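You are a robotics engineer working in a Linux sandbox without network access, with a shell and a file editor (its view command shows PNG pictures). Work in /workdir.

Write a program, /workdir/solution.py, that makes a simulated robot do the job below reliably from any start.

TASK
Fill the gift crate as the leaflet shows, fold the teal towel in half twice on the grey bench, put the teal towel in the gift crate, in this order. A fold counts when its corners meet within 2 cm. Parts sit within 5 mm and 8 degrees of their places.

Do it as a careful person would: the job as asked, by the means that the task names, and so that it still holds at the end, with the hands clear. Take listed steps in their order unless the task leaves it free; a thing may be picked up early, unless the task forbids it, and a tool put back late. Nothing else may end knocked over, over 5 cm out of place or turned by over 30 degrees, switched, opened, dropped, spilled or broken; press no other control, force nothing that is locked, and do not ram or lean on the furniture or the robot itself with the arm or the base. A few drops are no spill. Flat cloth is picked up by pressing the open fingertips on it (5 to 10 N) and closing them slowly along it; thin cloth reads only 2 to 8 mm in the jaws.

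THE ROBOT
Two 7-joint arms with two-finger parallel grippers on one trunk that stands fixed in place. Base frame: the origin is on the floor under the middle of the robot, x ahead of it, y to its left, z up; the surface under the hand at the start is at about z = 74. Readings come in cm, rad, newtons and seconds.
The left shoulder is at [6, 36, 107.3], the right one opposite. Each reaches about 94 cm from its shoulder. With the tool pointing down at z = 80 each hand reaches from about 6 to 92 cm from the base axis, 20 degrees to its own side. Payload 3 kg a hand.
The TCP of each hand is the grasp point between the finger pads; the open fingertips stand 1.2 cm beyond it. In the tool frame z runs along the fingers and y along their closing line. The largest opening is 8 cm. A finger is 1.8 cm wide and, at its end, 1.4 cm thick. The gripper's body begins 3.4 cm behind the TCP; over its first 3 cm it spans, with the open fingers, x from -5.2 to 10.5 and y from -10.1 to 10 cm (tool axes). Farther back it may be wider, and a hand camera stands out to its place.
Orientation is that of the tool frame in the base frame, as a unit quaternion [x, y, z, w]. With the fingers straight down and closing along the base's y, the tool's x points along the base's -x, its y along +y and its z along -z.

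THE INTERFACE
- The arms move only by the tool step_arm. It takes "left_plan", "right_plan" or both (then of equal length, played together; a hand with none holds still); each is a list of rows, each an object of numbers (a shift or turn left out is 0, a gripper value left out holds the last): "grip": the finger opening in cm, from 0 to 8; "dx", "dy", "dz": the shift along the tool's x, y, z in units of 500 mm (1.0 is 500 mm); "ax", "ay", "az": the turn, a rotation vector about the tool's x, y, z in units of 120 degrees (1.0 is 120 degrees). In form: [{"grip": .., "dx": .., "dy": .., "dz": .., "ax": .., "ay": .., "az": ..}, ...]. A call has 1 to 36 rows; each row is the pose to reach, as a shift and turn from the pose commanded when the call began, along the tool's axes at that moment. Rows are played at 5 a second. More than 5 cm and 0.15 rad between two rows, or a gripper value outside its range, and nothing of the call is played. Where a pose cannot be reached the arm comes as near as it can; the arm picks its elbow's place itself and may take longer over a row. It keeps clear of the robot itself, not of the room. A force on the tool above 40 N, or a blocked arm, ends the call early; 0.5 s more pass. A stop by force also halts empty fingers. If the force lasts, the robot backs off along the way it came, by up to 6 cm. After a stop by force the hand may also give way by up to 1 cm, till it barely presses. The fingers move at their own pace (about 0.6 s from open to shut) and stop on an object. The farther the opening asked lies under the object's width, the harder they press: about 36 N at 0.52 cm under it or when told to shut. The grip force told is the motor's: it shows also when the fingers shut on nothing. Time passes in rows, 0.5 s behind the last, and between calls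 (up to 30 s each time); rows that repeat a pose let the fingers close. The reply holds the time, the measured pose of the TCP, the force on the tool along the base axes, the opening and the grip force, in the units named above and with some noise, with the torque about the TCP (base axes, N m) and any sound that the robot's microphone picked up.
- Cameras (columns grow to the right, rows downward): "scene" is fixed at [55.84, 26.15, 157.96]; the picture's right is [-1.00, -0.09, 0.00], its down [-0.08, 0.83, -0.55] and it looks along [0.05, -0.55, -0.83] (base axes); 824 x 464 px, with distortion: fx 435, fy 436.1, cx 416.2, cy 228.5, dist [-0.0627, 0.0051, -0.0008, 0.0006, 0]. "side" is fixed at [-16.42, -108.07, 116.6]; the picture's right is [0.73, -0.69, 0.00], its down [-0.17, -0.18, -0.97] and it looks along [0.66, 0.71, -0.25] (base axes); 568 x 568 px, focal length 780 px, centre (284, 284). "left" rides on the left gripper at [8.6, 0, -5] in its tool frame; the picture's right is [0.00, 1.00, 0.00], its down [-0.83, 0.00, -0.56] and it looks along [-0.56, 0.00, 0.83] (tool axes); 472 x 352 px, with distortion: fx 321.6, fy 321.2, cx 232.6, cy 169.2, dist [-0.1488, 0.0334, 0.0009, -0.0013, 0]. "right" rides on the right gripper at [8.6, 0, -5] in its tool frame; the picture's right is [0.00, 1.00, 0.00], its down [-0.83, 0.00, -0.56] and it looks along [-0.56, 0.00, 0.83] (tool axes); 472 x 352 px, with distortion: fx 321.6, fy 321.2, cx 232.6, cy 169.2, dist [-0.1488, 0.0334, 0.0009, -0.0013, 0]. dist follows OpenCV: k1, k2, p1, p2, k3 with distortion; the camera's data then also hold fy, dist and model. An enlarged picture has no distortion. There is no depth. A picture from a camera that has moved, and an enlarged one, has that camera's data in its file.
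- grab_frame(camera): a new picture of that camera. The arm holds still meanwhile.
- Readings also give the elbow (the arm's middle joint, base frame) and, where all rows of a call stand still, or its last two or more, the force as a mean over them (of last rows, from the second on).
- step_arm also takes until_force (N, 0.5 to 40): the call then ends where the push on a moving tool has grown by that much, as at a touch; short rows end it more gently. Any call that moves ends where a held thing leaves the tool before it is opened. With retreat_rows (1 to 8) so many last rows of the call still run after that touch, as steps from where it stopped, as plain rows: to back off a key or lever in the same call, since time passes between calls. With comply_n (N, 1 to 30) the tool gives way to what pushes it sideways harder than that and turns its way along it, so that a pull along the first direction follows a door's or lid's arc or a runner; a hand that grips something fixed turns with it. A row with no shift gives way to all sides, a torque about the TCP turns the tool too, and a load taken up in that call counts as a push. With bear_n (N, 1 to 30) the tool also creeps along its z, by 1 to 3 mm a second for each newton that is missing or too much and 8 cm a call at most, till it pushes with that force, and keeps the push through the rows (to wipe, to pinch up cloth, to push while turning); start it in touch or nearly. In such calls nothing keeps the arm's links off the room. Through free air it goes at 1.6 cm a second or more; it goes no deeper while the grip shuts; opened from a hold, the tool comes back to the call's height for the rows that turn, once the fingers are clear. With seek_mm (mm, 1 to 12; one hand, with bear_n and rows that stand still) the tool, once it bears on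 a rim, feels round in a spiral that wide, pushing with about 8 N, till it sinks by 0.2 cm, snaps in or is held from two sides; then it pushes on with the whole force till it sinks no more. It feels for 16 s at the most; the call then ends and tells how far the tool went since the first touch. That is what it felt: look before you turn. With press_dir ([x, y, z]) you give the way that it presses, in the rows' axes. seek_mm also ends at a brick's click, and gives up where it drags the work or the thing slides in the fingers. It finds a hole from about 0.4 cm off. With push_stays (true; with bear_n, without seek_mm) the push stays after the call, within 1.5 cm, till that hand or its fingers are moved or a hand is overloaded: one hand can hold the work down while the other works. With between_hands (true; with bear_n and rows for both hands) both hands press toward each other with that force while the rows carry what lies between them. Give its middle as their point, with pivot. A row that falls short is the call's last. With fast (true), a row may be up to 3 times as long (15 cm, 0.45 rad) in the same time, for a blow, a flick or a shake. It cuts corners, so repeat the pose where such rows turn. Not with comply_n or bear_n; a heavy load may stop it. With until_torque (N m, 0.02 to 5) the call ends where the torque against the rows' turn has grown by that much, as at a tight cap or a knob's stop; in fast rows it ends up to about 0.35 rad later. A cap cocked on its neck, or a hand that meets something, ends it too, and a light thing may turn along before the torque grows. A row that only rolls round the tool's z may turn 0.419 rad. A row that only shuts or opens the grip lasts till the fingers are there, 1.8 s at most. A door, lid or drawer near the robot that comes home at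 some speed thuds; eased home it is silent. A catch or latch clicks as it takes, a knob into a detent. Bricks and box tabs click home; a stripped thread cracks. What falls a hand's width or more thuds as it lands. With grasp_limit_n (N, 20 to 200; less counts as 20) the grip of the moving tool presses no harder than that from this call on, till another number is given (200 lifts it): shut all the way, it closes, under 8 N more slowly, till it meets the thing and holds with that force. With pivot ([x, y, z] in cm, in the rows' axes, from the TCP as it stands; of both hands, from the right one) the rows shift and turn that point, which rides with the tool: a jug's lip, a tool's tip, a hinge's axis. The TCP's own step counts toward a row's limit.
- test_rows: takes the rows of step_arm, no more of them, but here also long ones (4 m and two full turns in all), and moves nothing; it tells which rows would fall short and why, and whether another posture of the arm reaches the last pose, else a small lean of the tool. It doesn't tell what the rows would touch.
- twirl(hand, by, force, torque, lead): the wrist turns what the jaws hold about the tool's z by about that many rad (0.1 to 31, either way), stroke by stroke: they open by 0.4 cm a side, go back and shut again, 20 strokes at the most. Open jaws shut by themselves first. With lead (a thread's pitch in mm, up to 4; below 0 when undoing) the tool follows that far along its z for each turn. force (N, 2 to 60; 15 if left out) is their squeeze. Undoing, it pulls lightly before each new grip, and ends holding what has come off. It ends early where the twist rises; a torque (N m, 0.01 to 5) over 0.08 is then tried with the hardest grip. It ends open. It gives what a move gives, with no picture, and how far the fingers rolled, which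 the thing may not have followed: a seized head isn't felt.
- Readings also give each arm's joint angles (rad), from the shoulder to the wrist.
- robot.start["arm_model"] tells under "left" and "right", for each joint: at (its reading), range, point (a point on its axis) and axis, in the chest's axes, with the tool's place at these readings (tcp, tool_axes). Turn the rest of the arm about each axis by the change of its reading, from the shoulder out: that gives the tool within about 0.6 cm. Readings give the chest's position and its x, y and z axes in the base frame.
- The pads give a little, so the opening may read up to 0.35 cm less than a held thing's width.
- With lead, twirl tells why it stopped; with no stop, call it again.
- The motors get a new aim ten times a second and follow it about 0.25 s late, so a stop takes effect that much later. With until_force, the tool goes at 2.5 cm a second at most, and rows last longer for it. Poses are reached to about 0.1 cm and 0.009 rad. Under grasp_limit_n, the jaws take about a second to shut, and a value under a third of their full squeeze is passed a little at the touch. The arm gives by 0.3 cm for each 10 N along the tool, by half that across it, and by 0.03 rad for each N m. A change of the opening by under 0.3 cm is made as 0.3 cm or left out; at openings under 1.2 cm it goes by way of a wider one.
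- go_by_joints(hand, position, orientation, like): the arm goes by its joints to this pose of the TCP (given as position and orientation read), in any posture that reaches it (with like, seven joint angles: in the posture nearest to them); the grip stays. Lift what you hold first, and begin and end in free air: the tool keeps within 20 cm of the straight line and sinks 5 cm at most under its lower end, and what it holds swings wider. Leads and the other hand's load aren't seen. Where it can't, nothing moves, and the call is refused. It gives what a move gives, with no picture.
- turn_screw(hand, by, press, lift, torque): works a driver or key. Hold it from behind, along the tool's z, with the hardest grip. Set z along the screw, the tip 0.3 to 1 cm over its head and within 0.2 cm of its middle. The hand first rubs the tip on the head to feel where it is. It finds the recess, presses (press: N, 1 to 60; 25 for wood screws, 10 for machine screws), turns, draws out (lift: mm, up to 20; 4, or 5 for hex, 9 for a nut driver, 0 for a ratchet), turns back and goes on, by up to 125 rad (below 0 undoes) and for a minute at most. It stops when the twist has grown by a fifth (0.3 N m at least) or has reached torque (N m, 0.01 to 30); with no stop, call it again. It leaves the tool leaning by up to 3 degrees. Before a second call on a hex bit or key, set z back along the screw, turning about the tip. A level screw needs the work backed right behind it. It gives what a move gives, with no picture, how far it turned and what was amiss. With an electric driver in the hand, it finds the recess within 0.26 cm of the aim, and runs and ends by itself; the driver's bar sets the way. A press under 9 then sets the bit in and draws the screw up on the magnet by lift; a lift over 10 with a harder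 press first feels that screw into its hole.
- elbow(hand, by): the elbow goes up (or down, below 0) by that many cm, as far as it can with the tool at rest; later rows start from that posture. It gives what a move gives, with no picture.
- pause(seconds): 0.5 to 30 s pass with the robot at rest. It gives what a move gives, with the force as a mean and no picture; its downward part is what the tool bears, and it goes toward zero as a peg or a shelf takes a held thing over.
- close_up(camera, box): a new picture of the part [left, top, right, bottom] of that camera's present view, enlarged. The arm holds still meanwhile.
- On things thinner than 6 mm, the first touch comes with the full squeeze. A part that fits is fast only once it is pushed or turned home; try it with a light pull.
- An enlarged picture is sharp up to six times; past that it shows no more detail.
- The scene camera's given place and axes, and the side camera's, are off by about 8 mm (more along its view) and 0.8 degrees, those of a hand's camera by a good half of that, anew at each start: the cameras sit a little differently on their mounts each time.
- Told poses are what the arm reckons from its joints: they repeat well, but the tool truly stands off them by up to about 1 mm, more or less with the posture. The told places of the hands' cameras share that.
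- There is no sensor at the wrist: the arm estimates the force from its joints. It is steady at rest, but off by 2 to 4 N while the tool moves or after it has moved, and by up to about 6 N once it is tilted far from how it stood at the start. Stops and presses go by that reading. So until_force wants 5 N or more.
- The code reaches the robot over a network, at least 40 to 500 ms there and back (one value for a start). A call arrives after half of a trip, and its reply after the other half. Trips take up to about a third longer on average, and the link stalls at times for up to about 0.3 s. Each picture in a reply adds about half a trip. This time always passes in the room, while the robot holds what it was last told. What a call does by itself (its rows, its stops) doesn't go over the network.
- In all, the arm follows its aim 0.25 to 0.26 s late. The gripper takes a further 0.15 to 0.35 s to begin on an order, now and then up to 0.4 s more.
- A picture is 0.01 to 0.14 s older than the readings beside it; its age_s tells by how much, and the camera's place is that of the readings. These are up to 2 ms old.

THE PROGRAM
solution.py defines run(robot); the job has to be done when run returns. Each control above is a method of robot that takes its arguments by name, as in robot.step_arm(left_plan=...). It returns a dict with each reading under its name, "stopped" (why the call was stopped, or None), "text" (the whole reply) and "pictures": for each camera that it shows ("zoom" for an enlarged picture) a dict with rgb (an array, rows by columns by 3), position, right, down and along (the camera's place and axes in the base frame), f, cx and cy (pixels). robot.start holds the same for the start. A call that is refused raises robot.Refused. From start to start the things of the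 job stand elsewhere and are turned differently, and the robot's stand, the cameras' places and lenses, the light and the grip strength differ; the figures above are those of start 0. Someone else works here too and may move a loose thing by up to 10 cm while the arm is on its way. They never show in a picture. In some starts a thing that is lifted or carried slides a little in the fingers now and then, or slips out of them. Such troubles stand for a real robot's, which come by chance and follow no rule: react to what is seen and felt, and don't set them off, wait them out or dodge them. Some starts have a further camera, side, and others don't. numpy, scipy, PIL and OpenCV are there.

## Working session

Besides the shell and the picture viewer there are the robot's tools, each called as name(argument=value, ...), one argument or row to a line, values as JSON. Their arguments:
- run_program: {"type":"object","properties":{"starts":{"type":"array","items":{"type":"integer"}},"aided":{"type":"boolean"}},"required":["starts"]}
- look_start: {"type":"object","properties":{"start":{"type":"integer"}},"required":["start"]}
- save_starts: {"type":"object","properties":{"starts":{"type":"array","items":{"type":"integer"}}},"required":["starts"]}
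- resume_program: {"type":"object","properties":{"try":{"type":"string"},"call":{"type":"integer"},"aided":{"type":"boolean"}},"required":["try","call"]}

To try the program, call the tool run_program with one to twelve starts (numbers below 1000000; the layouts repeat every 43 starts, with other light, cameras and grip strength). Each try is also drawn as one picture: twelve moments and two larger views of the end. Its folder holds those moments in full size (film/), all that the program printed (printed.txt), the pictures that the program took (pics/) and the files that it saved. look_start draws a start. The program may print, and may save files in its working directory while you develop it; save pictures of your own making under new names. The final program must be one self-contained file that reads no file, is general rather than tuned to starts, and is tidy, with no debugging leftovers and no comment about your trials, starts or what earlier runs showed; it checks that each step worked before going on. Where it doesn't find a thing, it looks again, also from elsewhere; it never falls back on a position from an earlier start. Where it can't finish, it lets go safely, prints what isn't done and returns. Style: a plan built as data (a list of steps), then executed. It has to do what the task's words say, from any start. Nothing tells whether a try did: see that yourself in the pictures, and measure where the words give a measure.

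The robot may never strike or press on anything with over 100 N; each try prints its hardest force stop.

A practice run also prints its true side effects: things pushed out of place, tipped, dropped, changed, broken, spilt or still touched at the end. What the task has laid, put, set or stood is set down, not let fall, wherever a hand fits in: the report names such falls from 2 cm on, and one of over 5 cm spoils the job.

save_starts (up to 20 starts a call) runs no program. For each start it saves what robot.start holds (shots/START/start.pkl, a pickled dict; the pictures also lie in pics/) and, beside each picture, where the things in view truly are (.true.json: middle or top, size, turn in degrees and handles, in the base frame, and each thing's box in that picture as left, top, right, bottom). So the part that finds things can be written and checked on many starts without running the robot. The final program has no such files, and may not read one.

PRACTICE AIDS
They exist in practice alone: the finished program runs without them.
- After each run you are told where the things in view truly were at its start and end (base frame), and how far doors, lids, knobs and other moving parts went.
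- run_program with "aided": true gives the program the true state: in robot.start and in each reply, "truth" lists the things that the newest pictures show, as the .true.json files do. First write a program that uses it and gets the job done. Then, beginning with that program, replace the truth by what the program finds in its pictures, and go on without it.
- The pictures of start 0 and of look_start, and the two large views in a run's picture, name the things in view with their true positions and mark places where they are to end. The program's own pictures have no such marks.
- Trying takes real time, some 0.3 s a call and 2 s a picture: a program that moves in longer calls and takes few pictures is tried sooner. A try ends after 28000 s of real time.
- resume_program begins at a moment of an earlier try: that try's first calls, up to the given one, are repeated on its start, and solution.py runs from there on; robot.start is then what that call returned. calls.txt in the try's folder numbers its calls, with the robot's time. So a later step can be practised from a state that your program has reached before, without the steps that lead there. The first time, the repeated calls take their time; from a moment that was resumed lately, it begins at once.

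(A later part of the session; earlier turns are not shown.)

run_program(
  starts=[4,10,18,14,22,29,0,6,17,1,3,8],
  aided=true,
)

```text
start 4: the program ran to its end; ended at 310 s after 187 calls; force stops 0; side effects: none; picture: runs/069_start4/film.png
truly, at the start (base frame, cm): gift crate middle [65.6, -15.5, 76.5], turned -89.0 degrees; small shampoo bottle middle [67.9, -37.7, 78.8], turned -90.0 degrees; small body wash bottle middle [73.6, -34.5, 78.8], turned -90.0 degrees; small lotion bottle middle [67.9, -31.3, 78.8], turned -90.0 degrees; hand cream jar middle [51.2, -31.8, 76.6], turned -90.0 degrees; guest soap carton middle [62.2, -34.5, 77.5], turned -90.0 degrees; lip balm middle [61.7, -43.1, 77.3], turned 137.0 degrees; scent roller middle [57.0, -30.3, 78.4], turned -90.0 degrees; nail brush carton middle [57.0, -37.0, 77.0], turned -90.0 degrees; gift card middle [78.9, -34.5, 78.9], turned -90.0 degrees; teal towel middle [62.9, 13.9, 76.4], its own corners [[55.1, 8.0, 74.6], [60.6, 17.4, 74.3], [56.6, 14.3, 74.3], [72.8, 8.2, 74.3]], 21% lying open; grey bench top [83.5, -28.5, 74.0], turned -90.0 degrees; gift crate top [59.1, -15.6, 74.6], turned -89.0 degrees; toiletries holder middle [64.1, -34.5, 75.7], turned -90.0 degrees
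truly, at the end (base frame, cm): gift crate middle [65.6, -15.5, 76.5], turned -89.0 degrees; small shampoo bottle middle [67.9, -37.7, 78.8], turned -90.0 degrees; small body wash bottle middle [73.6, -34.5, 78.8], turned -90.0 degrees; small lotion bottle middle [67.9, -31.3, 78.8], turned -90.0 degrees; hand cream jar middle [51.2, -31.8, 76.6], turned -90.0 degrees; guest soap carton middle [62.2, -34.5, 77.5], turned -90.0 degrees; lip balm middle [61.7, -43.1, 77.3], turned 137.0 degrees; scent roller middle [57.0, -30.3, 78.4], turned -90.0 degrees; nail brush carton middle [57.0, -37.0, 77.0], turned -90.0 degrees; gift card middle [78.9, -34.5, 78.9], turned -90.0 degrees; teal towel middle [59.3, -14.9, 75.9], its own corners [[66.8, -8.0, 75.4], [66.0, -8.2, 74.9], [66.8, -8.8, 76.8], [66.9, -7.8, 76.0]], 26% lying open; grey bench top [83.5, -28.5, 74.0], turned -90.0 degrees; gift crate top [59.1, -15.6, 74.6], turned -89.0 degrees

start 10: the program ran to its end; ended at 326 s after 201 calls; force stops 0; side effects: none; picture: runs/069_start10/film.png
truly, at the start (base frame, cm): gift crate middle [49.7, -18.5, 76.5], turned -99.0 degrees; small shampoo bottle middle [52.9, -42.7, 78.8], turned -90.0 degrees; small body wash bottle middle [58.6, -39.5, 78.8], turned -90.0 degrees; small lotion bottle middle [52.9, -36.3, 78.8], turned -90.0 degrees; hand cream jar middle [36.2, -36.8, 76.6], turned -90.0 degrees; guest soap carton middle [47.2, -39.5, 77.5], turned -90.0 degrees; lip balm middle [31.6, -48.4, 77.3], turned -62.0 degrees; scent roller middle [42.0, -35.3, 78.4], turned -90.0 degrees; nail brush carton middle [40.3, -48.2, 76.6], turned -8.0 degrees; gift card middle [63.9, -39.5, 78.9], turned -90.0 degrees; teal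 towel middle [49.9, 8.8, 76.1], its own corners [[44.7, 3.6, 75.8], [47.1, 11.7, 74.2], [42.4, 9.8, 74.3], [62.4, 1.9, 74.4]], 24% lying open; grey bench top [68.5, -33.5, 74.0], turned -90.0 degrees; gift crate top [43.2, -17.5, 74.6], turned -99.0 degrees; toiletries holder middle [49.1, -39.5, 75.7], turned -90.0 degrees
truly, at the end (base frame, cm): gift crate middle [49.7, -18.5, 76.5], turned -99.0 degrees; small shampoo bottle middle [52.9, -42.7, 78.8], turned -90.0 degrees; small body wash bottle middle [58.6, -39.5, 78.8], turned -90.0 degrees; small lotion bottle middle [52.9, -36.3, 78.8], turned -90.0 degrees; hand cream jar middle [36.2, -36.8, 76.6], turned -90.0 degrees; guest soap carton middle [47.2, -39.5, 77.5], turned -90.0 degrees; lip balm middle [31.6, -48.4, 77.3], turned -62.0 degrees; scent roller middle [42.0, -35.3, 78.4], turned -90.0 degrees; nail brush carton middle [40.3, -48.2, 76.6], turned -8.0 degrees; gift card middle [63.9, -39.5, 78.9], turned -90.0 degrees; teal towel middle [43.9, -17.1, 76.0], its own corners [[52.0, -11.4, 75.5], [52.4, -12.5, 74.9], [51.6, -11.0, 77.0], [51.9, -11.2, 76.1]], 25% lying open; gift crate top [43.2, -17.5, 74.6], turned -99.0 degrees; toiletries holder middle [49.1, -39.5, 75.7], turned -90.0 degrees

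start 18: the program ran to its end; ended at 417 s after 211 calls; force stops 0; side effects: none; picture: runs/069_start18/film.png
truly, at the start (base frame, cm): gift crate middle [59.4, -19.9, 76.5], turned -88.0 degrees; small shampoo bottle middle [62.9, -42.7, 78.8], turned -90.0 degrees; small body wash bottle middle [68.6, -39.5, 78.8], turned -90.0 degrees; small lotion bottle middle [75.9, -47.5, 78.4], turned -56.0 degrees; hand cream jar middle [46.2, -36.8, 76.6], turned -90.0 degrees; guest soap carton middle [57.2, -39.5, 77.5], turned -90.0 degrees; lip balm middle [44.0, -51.4, 77.3], turned 8.0 degrees; scent roller middle [52.0, -35.3, 78.4], turned -90.0 degrees; nail brush carton middle [52.0, -42.0, 77.0], turned -90.0 degrees; gift card middle [73.9, -39.5, 78.9], turned -90.0 degrees; teal towel middle [62.4, 16.8, 76.4], its own corners [[56.5, 12.6, 75.8], [60.6, 19.8, 74.3], [55.7, 22.8, 76.8], [74.5, 9.1, 74.5]], 23% lying open; grey bench top [78.5, -33.5, 74.0], turned -90.0 degrees; gift crate top [52.9, -20.2, 74.6], turned -88.0 degrees; toiletries holder middle [59.1, -39.5, 75.7], turned -90.0 degrees
truly, at the end (base frame, cm): gift crate middle [59.4, -19.9, 76.5], turned -88.0 degrees; small shampoo bottle middle [62.9, -42.7, 78.8], turned -90.0 degrees; small body wash bottle middle [68.6, -39.5, 78.8], turned -90.0 degrees; small lotion bottle middle [75.9, -47.5, 78.4], turned -56.0 degrees; hand cream jar middle [46.2, -36.8, 76.6], turned -90.0 degrees; guest soap carton middle [57.2, -39.5, 77.5], turned -90.0 degrees; lip balm middle [44.0, -51.4, 77.3], turned 8.0 degrees; scent roller middle [52.0, -35.3, 78.4], turned -90.0 degrees; nail brush carton middle [52.0, -42.0, 77.0], turned -90.0 degrees; gift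 card middle [73.9, -39.5, 78.9], turned -90.0 degrees; teal towel middle [53.5, -19.7, 75.9], its own corners [[60.8, -13.0, 75.6], [60.1, -13.0, 74.9], [60.6, -13.1, 77.3], [61.0, -12.7, 76.2]], 25% lying open; grey bench top [78.5, -33.5, 74.0], turned -90.0 degrees; gift crate top [52.9, -20.2, 74.6], turned -88.0 degrees; toiletries holder middle [59.1, -39.5, 75.7], turned -90.0 degrees

start 14: the program ran to its end; ended at 323 s after 189 calls; force stops 0; side effects: none; picture: runs/069_start14/film.png
truly, at the start (base frame, cm): gift crate middle [55.7, -24.9, 76.5], turned -89.0 degrees; small shampoo bottle middle [57.9, -47.7, 78.8], turned -90.0 degrees; small body wash bottle middle [63.6, -44.5, 78.8], turned -90.0 degrees; small lotion bottle middle [57.9, -41.3, 78.8], turned -90.0 degrees; hand cream jar middle [41.2, -41.8, 76.6], turned -90.0 degrees; guest soap carton middle [52.2, -44.5, 77.5], turned -90.0 degrees; lip balm middle [51.5, -51.4, 77.3], turned 20.0 degrees; scent roller middle [47.0, -40.3, 78.4], turned -90.0 degrees; nail brush carton middle [45.1, -52.5, 76.6], turned 14.0 degrees; gift card middle [68.9, -44.5, 78.9], turned -90.0 degrees; teal towel middle [53.1, 4.5, 76.2], its own corners [[48.6, -1.0, 76.1], [50.1, 7.2, 74.2], [47.0, 2.6, 74.4], [66.6, -0.5, 74.3]], 24% lying open; grey bench top [73.5, -38.5, 74.0], turned -90.0 degrees; gift crate top [49.2, -25.0, 74.6], turned -89.0 degrees; toiletries holder middle [54.0, -44.5, 75.7], turned -90.0 degrees; gift set leaflet middle [86.7, -37.4, 87.3], turned -89.0 degrees
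truly, at the end (base frame, cm): gift crate middle [55.7, -24.9, 76.5], turned -89.0 degrees; small shampoo bottle middle [57.9, -47.7, 78.8], turned -90.0 degrees; small body wash bottle middle [63.6, -44.5, 78.8], turned -90.0 degrees; small lotion bottle middle [57.9, -41.3, 78.8], turned -90.0 degrees; hand cream jar middle [41.2, -41.8, 76.6], turned -90.0 degrees; guest soap carton middle [52.2, -44.5, 77.5], turned -90.0 degrees; lip balm middle [51.5, -51.4, 77.3], turned 20.0 degrees; scent roller middle [47.0, -40.3, 78.4], turned -90.0 degrees; nail brush carton middle [45.1, -52.5, 76.6], turned 14.0 degrees; gift card middle [68.9, -44.5, 78.9], turned -90.0 degrees; teal towel middle [50.2, -24.2, 75.9], its own corners [[58.0, -17.6, 75.5], [57.9, -17.9, 74.9], [57.6, -18.9, 77.2], [58.2, -17.7, 76.0]], 26% lying open; grey bench top [73.5, -38.5, 74.0], turned -90.0 degrees; gift crate top [49.2, -25.0, 74.6], turned -89.0 degrees; toiletries holder middle [54.0, -44.5, 75.7], turned -90.0 degrees

start 22: the program ran to its end; ended at 369 s after 188 calls; force stops 0; side effects: none; picture: runs/069_start22/film.png
truly, at the start (base frame, cm): gift crate middle [60.5, -19.5, 76.5], turned -90.0 degrees; small shampoo bottle middle [62.9, -42.7, 78.8], turned -90.0 degrees; small body wash bottle middle [68.6, -39.5, 78.8], turned -90.0 degrees; small lotion bottle middle [62.9, -36.3, 78.8], turned -90.0 degrees; hand cream jar middle [46.2, -36.8, 76.6], turned -90.0 degrees; guest soap carton middle [57.2, -39.5, 77.5], turned -90.0 degrees; lip balm middle [41.8, -46.7, 77.3], turned 122.0 degrees; scent roller middle [52.0, -35.3, 78.4], turned -90.0 degrees; nail brush carton middle [52.0, -42.0, 77.0], turned -90.0 degrees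; gift card middle [73.9, -39.5, 78.9], turned -90.0 degrees; teal towel middle [64.2, 14.9, 76.1], its own corners [[56.9, 12.5, 75.1], [62.5, 19.1, 74.2], [56.2, 18.7, 74.3], [73.8, 4.1, 74.3]], 24% lying open; grey bench top [78.5, -33.5, 74.0], turned -90.0 degrees; gift crate top [54.0, -19.5, 74.6], turned -90.0 degrees; toiletries holder middle [59.0, -39.5, 75.7], turned -90.0 degrees
truly, at the end (base frame, cm): gift crate middle [60.5, -19.5, 76.5], turned -90.0 degrees; small shampoo bottle middle [62.9, -42.7, 78.8], turned -90.0 degrees; small body wash bottle middle [68.6, -39.5, 78.8], turned -90.0 degrees; small lotion bottle middle [62.9, -36.3, 78.8], turned -90.0 degrees; hand cream jar middle [46.2, -36.8, 76.6], turned -90.0 degrees; guest soap carton middle [57.2, -39.5, 77.5], turned -90.0 degrees; lip balm middle [41.8, -46.7, 77.3], turned 122.0 degrees; scent roller middle [52.0, -35.3, 78.4], turned -90.0 degrees; nail brush carton middle [52.0, -42.0, 77.0], turned -90.0 degrees; gift card middle [73.9, -39.5, 78.9], turned -90.0 degrees; teal towel middle [54.4, -18.6, 75.9], its own corners [[61.8, -11.4, 75.6], [61.9, -11.4, 74.9], [62.9, -14.3, 76.6], [61.8, -12.4, 76.1]], 27% lying open; grey bench top [78.5, -33.5, 74.0], turned -90.0 degrees; gift crate top [54.0, -19.5, 74.6], turned -90.0 degrees; toiletries holder middle [59.0, -39.5, 75.7], turned -90.0 degrees

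start 29: the program ran to its end; ended at 535 s after 281 calls; force stops 0; side effects: none; picture: runs/069_start29/film.png
truly, at the start (base frame, cm): gift crate middle [44.3, 5.5, 76.5], turned -90.0 degrees; small shampoo bottle middle [47.9, -17.7, 78.8], turned -90.0 degrees; small body wash bottle middle [60.7, -21.9, 78.4], turned -25.0 degrees; small lotion bottle middle [47.9, -11.3, 78.8], turned -90.0 degrees; hand cream jar middle [31.2, -11.8, 76.6], turned -90.0 degrees; guest soap carton middle [42.2, -14.5, 77.5], turned -90.0 degrees; lip balm middle [29.0, -23.3, 77.3], turned 68.0 degrees; scent roller middle [37.0, -10.3, 78.4], turned -90.0 degrees; nail brush carton middle [37.0, -17.0, 77.0], turned -90.0 degrees; gift card middle [58.9, -14.5, 78.9], turned -90.0 degrees; teal towel middle [51.7, 40.7, 76.3], its own corners [[44.7, 37.9, 76.4], [49.4, 45.0, 74.3], [44.3, 42.6, 74.3], [61.0, 31.8, 74.3]], 23% lying open; grey bench top [63.5, -8.5, 74.0], turned -90.0 degrees; gift crate top [37.8, 5.5, 74.6], turned -90.0 degrees; toiletries holder middle [44.0, -14.5, 75.7], turned -90.0 degrees; gift set leaflet middle [79.3, -9.6, 87.3], turned -94.0 degrees
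truly, at the end (base frame, cm): gift crate middle [44.3, 5.5, 76.5], turned -90.0 degrees; small shampoo bottle middle [47.9, -17.7, 78.8], turned -90.0 degrees; small body wash bottle middle [60.7, -21.9, 78.4], turned -25.0 degrees; small lotion bottle middle [47.9, -11.3, 78.8], turned -90.0 degrees; hand cream jar middle [31.2, -11.8, 76.6], turned -90.0 degrees; guest soap carton middle [42.2, -14.5, 77.5], turned -90.0 degrees; lip balm middle [29.0, -23.3, 77.3], turned 68.0 degrees; scent roller middle [37.0, -10.3, 78.4], turned -90.0 degrees; nail brush carton middle [37.0, -17.0, 77.0], turned -90.0 degrees; gift card middle [58.9, -14.5, 78.9], turned -90.0 degrees; teal towel middle [37.5, 6.7, 75.9], its own corners [[29.8, 13.5, 75.9], [29.9, 13.8, 75.2], [29.4, 10.7, 76.8], [30.0, 12.4, 76.5]], 26% lying open; grey bench top [63.5, -8.5, 74.0], turned -90.0 degrees; gift crate top [37.8, 5.5, 74.6], turned -90.0 degrees; yellow t-shirt middle [45.8, -80.6, 77.2], its own corners (two of the hem, then the upper outer ends) [[37.9, -81.0, 74.1], [45.1, -80.2, 74.1], [50.8, -90.4, 74.1], [40.4, -72.9, 74.1]], the middle of its top edge [54.2, -82.8, 74.5], 20% lying open

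start 0: the program ran to its end; ended at 362 s after 189 calls; force stops 0; side effects: none; picture: runs/069_start0/film.png
truly, at the start (base frame, cm): gift crate middle [63.9, -24.0, 76.5], turned -94.0 degrees; small shampoo bottle middle [67.9, -47.7, 78.8], turned -90.0 degrees; small body wash bottle middle [73.6, -44.5, 78.8], turned -90.0 degrees; small lotion bottle middle [67.9, -41.3, 78.8], turned -90.0 degrees; hand cream jar middle [51.2, -41.8, 76.6], turned -90.0 degrees; guest soap carton middle [62.2, -44.5, 77.5], turned -90.0 degrees; lip balm middle [56.9, -46.6, 77.7], turned -167.0 degrees; scent roller middle [57.0, -40.3, 78.4], turned -90.0 degrees; nail brush carton middle [58.1, -53.3, 76.6], turned 151.0 degrees; gift card middle [78.9, -44.5, 78.9], turned -90.0 degrees; teal towel middle [64.5, 0.4, 76.1], its own corners [[57.9, -1.8, 77.0], [63.5, 4.5, 74.2], [56.6, 4.3, 74.3], [73.5, -10.3, 74.3]], 25% lying open; grey bench top [83.5, -38.5, 74.0], turned -90.0 degrees; gift crate top [57.4, -23.5, 74.6], turned -94.0 degrees; toiletries holder middle [64.1, -44.5, 75.7], turned -90.0 degrees
truly, at the end (base frame, cm): gift crate middle [63.9, -24.0, 76.5], turned -94.0 degrees; small shampoo bottle middle [67.9, -47.7, 78.8], turned -90.0 degrees; small body wash bottle middle [73.6, -44.5, 78.8], turned -90.0 degrees; small lotion bottle middle [67.9, -41.3, 78.8], turned -90.0 degrees; hand cream jar middle [51.2, -41.8, 76.6], turned -90.0 degrees; guest soap carton middle [62.2, -44.5, 77.5], turned -90.0 degrees; lip balm middle [56.9, -46.6, 77.7], turned -167.0 degrees; scent roller middle [57.0, -40.3, 78.4], turned -90.0 degrees; nail brush carton middle [58.1, -53.3, 76.6], turned 151.0 degrees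; gift card middle [78.9, -44.5, 78.9], turned -90.0 degrees; teal towel middle [58.7, -23.0, 76.0], its own corners [[66.4, -16.9, 75.4], [66.8, -17.6, 74.9], [67.4, -18.4, 76.9], [67.4, -17.6, 76.0]], 26% lying open; grey bench top [83.5, -38.5, 74.0], turned -90.0 degrees; gift crate top [57.4, -23.5, 74.6], turned -94.0 degrees; toiletries holder middle [64.1, -44.5, 75.7], turned -90.0 degrees

start 6: the program ran to its end; ended at 339 s after 196 calls; force stops 0; side effects: none; picture: runs/069_start6/film.png
truly, at the start (base frame, cm): gift crate middle [58.6, -20.3, 76.5], turned -93.0 degrees; small shampoo bottle middle [62.9, -42.7, 78.8], turned -90.0 degrees; small body wash bottle middle [68.6, -39.5, 78.8], turned -90.0 degrees; small lotion bottle middle [62.9, -36.3, 78.8], turned -90.0 degrees; hand cream jar middle [46.2, -36.8, 76.6], turned -90.0 degrees; guest soap carton middle [57.2, -39.5, 77.5], turned -90.0 degrees; lip balm middle [41.9, -45.3, 77.3], turned -24.0 degrees; scent roller middle [52.0, -35.3, 78.4], turned -90.0 degrees; nail brush carton middle [52.0, -42.0, 77.0], turned -90.0 degrees; gift card middle [73.9, -39.5, 78.9], turned -90.0 degrees; teal towel middle [67.3, 15.0, 76.4], its own corners [[58.6, 7.6, 74.5], [66.4, 18.8, 74.2], [60.6, 17.1, 74.3], [75.1, 4.8, 74.3]], 23% lying open; grey bench top [78.5, -33.5, 74.0], turned -90.0 degrees; gift crate top [52.1, -20.0, 74.6], turned -93.0 degrees; toiletries holder middle [59.0, -39.5, 75.7], turned -90.0 degrees
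truly, at the end (base frame, cm): gift crate middle [58.6, -20.3, 76.5], turned -93.0 degrees; small shampoo bottle middle [62.9, -42.7, 78.8], turned -90.0 degrees; small body wash bottle middle [68.6, -39.5, 78.8], turned -90.0 degrees; small lotion bottle middle [62.9, -36.3, 78.8], turned -90.0 degrees; hand cream jar middle [46.2, -36.8, 76.6], turned -90.0 degrees; guest soap carton middle [57.2, -39.5, 77.5], turned -90.0 degrees; lip balm middle [41.9, -45.3, 77.3], turned -24.0 degrees; scent roller middle [52.0, -35.3, 78.4], turned -90.0 degrees; nail brush carton middle [52.0, -42.0, 77.0], turned -90.0 degrees; gift card middle [73.9, -39.5, 78.9], turned -90.0 degrees; teal towel middle [52.3, -18.7, 75.9], its own corners [[59.6, -11.9, 76.3], [60.0, -13.1, 77.5], [60.3, -12.9, 74.9], [59.7, -12.1, 75.4]], 25% lying open; grey bench top [78.5, -33.5, 74.0], turned -90.0 degrees; gift crate top [52.1, -20.0, 74.6], turned -93.0 degrees; toiletries holder middle [59.0, -39.5, 75.7], turned -90.0 degrees

start 17: the program ran to its end; ended at 473 s after 251 calls; force stops 0; side effects: none; picture: runs/069_start17/film.png
truly, at the start (base frame, cm): gift crate middle [74.8, -19.1, 76.5], turned -87.0 degrees; small shampoo bottle middle [77.9, -42.7, 78.8], turned -90.0 degrees; small body wash bottle middle [83.6, -39.5, 78.8], turned -90.0 degrees; small lotion bottle middle [77.9, -36.3, 78.8], turned -90.0 degrees; hand cream jar middle [61.2, -36.8, 76.6], turned -90.0 degrees; guest soap carton middle [72.2, -39.5, 77.5], turned -90.0 degrees; lip balm middle [65.3, -47.8, 77.3], turned 84.0 degrees; scent roller middle [67.0, -35.3, 78.4], turned -90.0 degrees; nail brush carton middle [60.0, -48.1, 76.6], turned -160.0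 degrees; gift card middle [88.9, -39.5, 78.9], turned -90.0 degrees; teal towel middle [75.3, 7.7, 76.2], its own corners [[68.3, 5.7, 76.4], [74.4, 11.9, 74.2], [67.7, 9.9, 74.3], [85.5, -2.9, 74.3]], 24% lying open; gift crate top [68.4, -19.5, 74.6], turned -87.0 degrees; toiletries holder middle [74.1, -39.5, 75.7], turned -90.0 degrees
truly, at the end (base frame, cm): gift crate middle [75.0, -19.5, 76.5], turned -86.0 degrees; small shampoo bottle middle [77.9, -42.7, 78.8], turned -90.0 degrees; small body wash bottle middle [83.6, -39.5, 78.8], turned -90.0 degrees; small lotion bottle middle [77.9, -36.3, 78.8], turned -90.0 degrees; hand cream jar middle [61.2, -36.8, 76.6], turned -90.0 degrees; guest soap carton middle [72.2, -39.5, 77.5], turned -90.0 degrees; lip balm middle [65.3, -47.8, 77.3], turned 84.0 degrees; scent roller middle [67.0, -35.3, 78.4], turned -90.0 degrees; nail brush carton middle [60.0, -48.1, 76.6], turned -160.0 degrees; gift card middle [88.9, -39.5, 78.9], turned -90.0 degrees; teal towel middle [68.9, -20.3, 75.9], its own corners [[62.8, -12.5, 76.0], [62.2, -14.0, 77.3], [61.9, -13.2, 74.9], [62.7, -12.6, 75.4]], 26% lying open; gift crate top [68.5, -20.0, 74.6], turned -86.0 degrees

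start 1: the program ran to its end; ended at 355 s after 183 calls; force stops 0; side effects: none; picture: runs/069_start1/film.png
truly, at the start (base frame, cm): gift crate middle [62.8, -23.6, 76.5], turned -91.0 degrees; small shampoo bottle middle [67.9, -50.3, 78.8], turned -92.0 degrees; small body wash bottle middle [73.7, -47.4, 78.8], turned -92.0 degrees; small lotion bottle middle [68.1, -43.9, 78.8], turned -92.0 degrees; hand cream jar middle [51.4, -43.8, 76.6], turned -92.0 degrees; guest soap carton middle [62.3, -46.9, 77.5], turned -92.0 degrees; lip balm middle [46.3, -38.5, 77.3], turned -130.0 degrees; scent roller middle [57.3, -42.5, 78.4], turned -92.0 degrees; nail brush carton middle [57.0, -49.2, 77.0], turned -92.0 degrees; gift card middle [79.0, -47.6, 78.9], turned -92.0 degrees; teal towel middle [62.0, 3.0, 76.3], its own corners [[55.3, 0.0, 76.5], [60.5, 7.3, 74.3], [55.0, 5.0, 74.3], [72.1, -6.2, 74.3]], 24% lying open; grey bench top [83.5, -38.5, 74.0], turned -90.0 degrees; gift crate top [56.3, -23.5, 74.6], turned -91.0 degrees; toiletries holder middle [64.2, -47.0, 75.7], turned -92.0 degrees
truly, at the end (base frame, cm): gift crate middle [62.8, -23.6, 76.5], turned -91.0 degrees; small shampoo bottle middle [67.9, -50.3, 78.8], turned -92.0 degrees; small body wash bottle middle [73.7, -47.4, 78.8], turned -92.0 degrees; small lotion bottle middle [68.1, -43.9, 78.8], turned -92.0 degrees; hand cream jar middle [51.4, -43.8, 76.6], turned -92.0 degrees; guest soap carton middle [62.3, -46.9, 77.5], turned -92.0 degrees; lip balm middle [46.3, -38.5, 77.3], turned -130.0 degrees; scent roller middle [57.3, -42.5, 78.4], turned -92.0 degrees; nail brush carton middle [57.0, -49.2, 77.0], turned -92.0 degrees;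 gift card middle [79.0, -47.6, 78.9], turned -92.0 degrees; teal towel middle [57.7, -22.8, 75.9], its own corners [[65.6, -16.3, 75.5], [66.2, -16.7, 74.9], [65.5, -18.5, 76.8], [64.4, -15.8, 76.1]], 27% lying open; grey bench top [83.5, -38.5, 74.0], turned -90.0 degrees; gift crate top [56.3, -23.5, 74.6], turned -91.0 degrees; toiletries holder middle [64.2, -47.0, 75.7], turned -92.0 degrees

start 3: the program ran to its end; ended at 237 s after 126 calls; force stops 0; side effects: none; picture: runs/069_start3/film.png
truly, at the start (base frame, cm): gift crate middle [60.0, -24.7, 76.5], turned -87.0 degrees; small shampoo bottle middle [62.9, -47.7, 78.8], turned -90.0 degrees; small body wash bottle middle [68.6, -44.5, 78.8], turned -90.0 degrees; small lotion bottle middle [62.9, -41.3, 78.8], turned -90.0 degrees; hand cream jar middle [46.2, -41.8, 76.6], turned -90.0 degrees; guest soap carton middle [57.2, -44.5, 77.5], turned -90.0 degrees; lip balm middle [51.3, -52.9, 77.3], turned 103.0 degrees; scent roller middle [52.0, -40.3, 78.4], turned -90.0 degrees; nail brush carton middle [52.0, -47.0, 77.0], turned -90.0 degrees; gift card middle [73.9, -44.5, 78.9], turned -90.0 degrees; teal towel middle [53.1, 9.6, 76.1], its own corners [[46.1, 5.9, 75.2], [50.8, 12.8, 74.2], [46.1, 13.9, 74.3], [65.5, 2.2, 74.3]], 24% lying open; grey bench top [78.5, -38.5, 74.0], turned -90.0 degrees; gift crate top [53.5, -25.0, 74.6], turned -87.0 degrees; toiletries holder middle [59.1, -44.5, 75.7], turned -90.0 degrees
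truly, at the end (base frame, cm): gift crate middle [60.0, -24.7, 76.5], turned -87.0 degrees; small shampoo bottle middle [62.9, -47.7, 78.8], turned -90.0 degrees; small body wash bottle middle [68.6, -44.5, 78.8], turned -90.0 degrees; small lotion bottle middle [62.9, -41.3, 78.8], turned -90.0 degrees; hand cream jar middle [46.2, -41.8, 76.6], turned -90.0 degrees; guest soap carton middle [57.2, -44.5, 77.5], turned -90.0 degrees; lip balm middle [51.3, -52.9, 77.3], turned 103.0 degrees; scent roller middle [52.0, -40.3, 78.4], turned -90.0 degrees; nail brush carton middle [52.0, -47.0, 77.0], turned -90.0 degrees; gift card middle [73.9, -44.5, 78.9], turned -90.0 degrees; teal towel middle [64.9, 16.0, 74.8], its own corners [[72.2, 31.2, 75.6], [70.9, 30.4, 74.3], [71.4, 0.9, 74.4], [71.2, 3.5, 78.0]], 51% lying open; grey bench top [78.5, -38.5, 74.0], turned -90.0 degrees; gift crate top [53.5, -25.0, 74.6], turned -87.0 degrees; toiletries holder middle [59.1, -44.5, 75.7], turned -90.0 degrees
Stopped: the towel does not lie neatly in 2 layers. Not done: fold it in half again; put the towel in the crate; check the towel in the crate

start 8: the program ran to its end; ended at 1597 s after 751 calls; force stops 0; side effects: none; picture: runs/069_start8/film.png
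truly, at the start (base frame, cm): gift crate middle [73.6, -18.8, 76.5], turned -92.0 degrees; small shampoo bottle middle [77.9, -42.7, 78.8], turned -90.0 degrees; small body wash bottle middle [83.6, -39.5, 78.8], turned -90.0 degrees; small lotion bottle middle [77.9, -36.3, 78.8], turned -90.0 degrees; hand cream jar middle [61.2, -36.8, 76.6], turned -90.0 degrees; guest soap carton middle [72.2, -39.5, 77.5], turned -90.0 degrees; lip balm middle [59.3, -48.2, 77.3], turned 131.0 degrees; scent roller middle [67.0, -35.3, 78.4], turned -90.0 degrees; nail brush carton middle [67.0, -42.0, 77.0], turned -90.0 degrees; gift card middle [88.9, -39.5, 78.9], turned -90.0 degrees; teal towel middle [72.9, 10.3, 76.2], its own corners [[68.0, 4.9, 76.0], [70.1, 13.2, 74.2], [64.9, 10.4, 74.3], [85.8, 5.0, 74.3]], 23% lying open; grey bench top [93.5, -33.5, 74.0], turned -90.0 degrees; gift crate top [67.1, -18.6, 74.6], turned -92.0 degrees; toiletries holder middle [74.1, -39.5, 75.7], turned -90.0 degrees
truly, at the end (base frame, cm): gift crate middle [73.6, -19.0, 76.5], turned -92.0 degrees; small shampoo bottle middle [77.9, -42.7, 78.8], turned -90.0 degrees; small body wash bottle middle [83.6, -39.5, 78.8], turned -90.0 degrees; small lotion bottle middle [77.9, -36.3, 78.8], turned -90.0 degrees; hand cream jar middle [61.2, -36.8, 76.6], turned -90.0 degrees; guest soap carton middle [72.2, -39.5, 77.5], turned -90.0 degrees; lip balm middle [59.3, -48.2, 77.3], turned 131.0 degrees; scent roller middle [67.0, -35.3, 78.4], turned -90.0 degrees; nail brush carton middle [67.0, -42.0, 77.0], turned -90.0 degrees; gift card middle [88.9, -39.5, 78.9], turned -90.0 degrees; teal towel middle [75.7, 11.2, 75.4], its own corners [[88.8, 10.4, 74.4], [69.4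, 9.3, 74.3], [56.0, 14.1, 74.3], [77.4, 8.9, 74.2]], 37% lying open; grey bench top [93.5, -33.5, 74.0], turned -90.0 degrees; gift crate top [67.1, -18.8, 74.6], turned -92.0 degrees
Stopped: the towel does not come flat. Not done: spread the towel; fold the towel in half; fold it in half again; put the towel in the crate; check the towel in the crate
```

```bash
cd /workdir; python rec.py 12c 069; python rec.py s 069
```

```text
069_0 1.0 1.0 F1 -0.5 0.6 0.4 1.3 F2 h0.7 a 0.5 0.6 0.1 l -0.5 -0.0 -0.4 z 2.5 CR h1.8 a 0.7 0.0 -0.8 l -0.4 0.6 0.6
069_1 4.0 1.0 F1 -0.5 0.8 0.7 1.0 F2 h1.7 a 0.7 0.8 -0.9 l -0.6 -0.7 -0.7 z 2.3 CR h2.9 a 0.4 0.9 -1.8 l -0.6 -1.8 -0.7
069_10 1.0 0.0 F1 -0.6 1.4 0.8 1.5 F2 h1.6 a 1.5 1.3 1.3 l -0.4 -0.2 -0.8 z 2.3 CR h1.7 a 1.1 1.2 1.4 l -0.5 -0.6 -0.9
069_14 4.0 0.0 F1 0.0 0.9 0.4 1.2 F2 h1.2 a 0.8 1.0 -0.1 l 0.0 -0.1 -0.5 z 2.5 CR h1.4 a 0.3 0.2 -1.0 l 0.1 0.3 -0.3
069_17 1.0 1.0 F1 -0.0 0.6 -0.3 1.3 F2 h2.1 a 0.7 0.4 -1.4 l -0.0 -0.2 0.2 z 2.8 CR h1.6 a 0.6 0.7 -0.8 l -0.8 -0.9 -0.3
069_18 1.0 0.0 F1 -0.0 0.6 0.9 1.4 F2 h1.3 a 0.7 0.8 0.3 l 0.6 1.0 0.4 z 2.5 CR h0.9 a -0.1 0.2 -0.1 l 0.7 0.9 0.5
069_22 4.0 0.0 F1 -0.5 0.5 0.2 1.4 F2 h1.7 a 0.4 0.2 -1.2 l -0.5 -0.4 0.0 z 2.5 CR h3.1 a -0.0 -1.0 -2.9 l -0.1 -0.1 1.0
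069_29 4.0 0.0 F1 0.1 0.5 -0.2 1.0 F2 h1.5 a 0.5 0.4 -0.9 l 0.0 -0.1 0.5 z 2.4 CR h3.1 a -0.3 -1.4 -3.1 l 0.1 -0.1 0.6
069_3 4.0 1.0
069_4 1.0 0.0 F1 0.6 0.1 0.8 0.9 F2 h1.3 a 0.1 0.9 -0.3 l 0.7 0.5 0.0 z 2.3 CR h1.0 a 0.2 0.4 -0.6 l 0.8 0.9 0.8
069_6 1.0 1.0 F1 0.6 -0.3 -0.2 0.1 F2 h1.8 a -0.3 0.5 -1.0 l 0.5 0.3 1.1 z 2.9 CR h1.3 a 0.7 0.9 -0.2 l -0.7 -0.8 -0.3
069_8 4.0 1.0
069_0 1.0 1.0 w0.68 flap 2.5 3.9 held 3.0 0.3 L1 -0.6 0.0, -0.6 0.0, -0.5 0.2, -0.2 0.2, rel 0.7 5.9
069_1 4.0 1.0 w0.70 flap 2.7 3.7 held 3.5 1.8 L1 -0.5 0.2, -0.5 0.2, -0.5 0.2, 0.1 0.2, rel 2.2 1.7
069_10 1.0 0.0 w0.81 flap 2.2 3.7 held 2.6 0.3 L1 -0.6 0.1, -0.6 0.1, -0.5 0.2, -0.3 0.2, rel 0.7 5.9
069_14 4.0 0.0 w0.78 flap 2.7 3.9 held 3.4 0.5 L1 -0.4 0.1, -0.4 0.1, 0.1 0.2, 0.6 0.1, rel 2.1 3.6
069_17 1.0 1.0 w0.62 flap 2.2 3.5 held 2.6 1.1 L1 -0.3 0.0, -0.3 0.0, -0.1 0.2, 0.0 0.2, rel 1.3 1.6
069_18 1.0 0.0 w0.76 flap 2.4 3.8 held 3.1 0.3 L1 -0.4 -0.1, -0.4 -0.1, -0.3 0.1, -0.1 0.2, rel 0.4 5.1
069_22 4.0 0.0 w0.78 flap 2.4 3.8 held 3.4 2.2 L1 -0.4 0.1, -0.3 0.1, -0.3 0.2, 0.2 0.0, rel 2.2 2.0
069_29 4.0 0.0 w0.81 flap 2.6 3.6 held 3.4 2.6 L1 -0.4 0.1, -0.4 0.1, -0.2 0.1, 0.3 0.1, rel 2.4 1.9
069_3 4.0 1.0
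069_4 1.0 0.0 w0.76 flap 3.0 3.9 held 3.0 0.3 L1 -0.7 0.0, -0.7 0.0, -0.5 0.1, -0.2 0.2, rel 0.9 5.2
069_6 1.0 1.0 w1.09 flap 3.7 3.8 held 3.5 0.3 L1 -0.4 0.0, -0.4 0.0, 0.6 -0.1, 1.6 -0.1, rel 2.9 5.1
069_8 4.0 1.0
```

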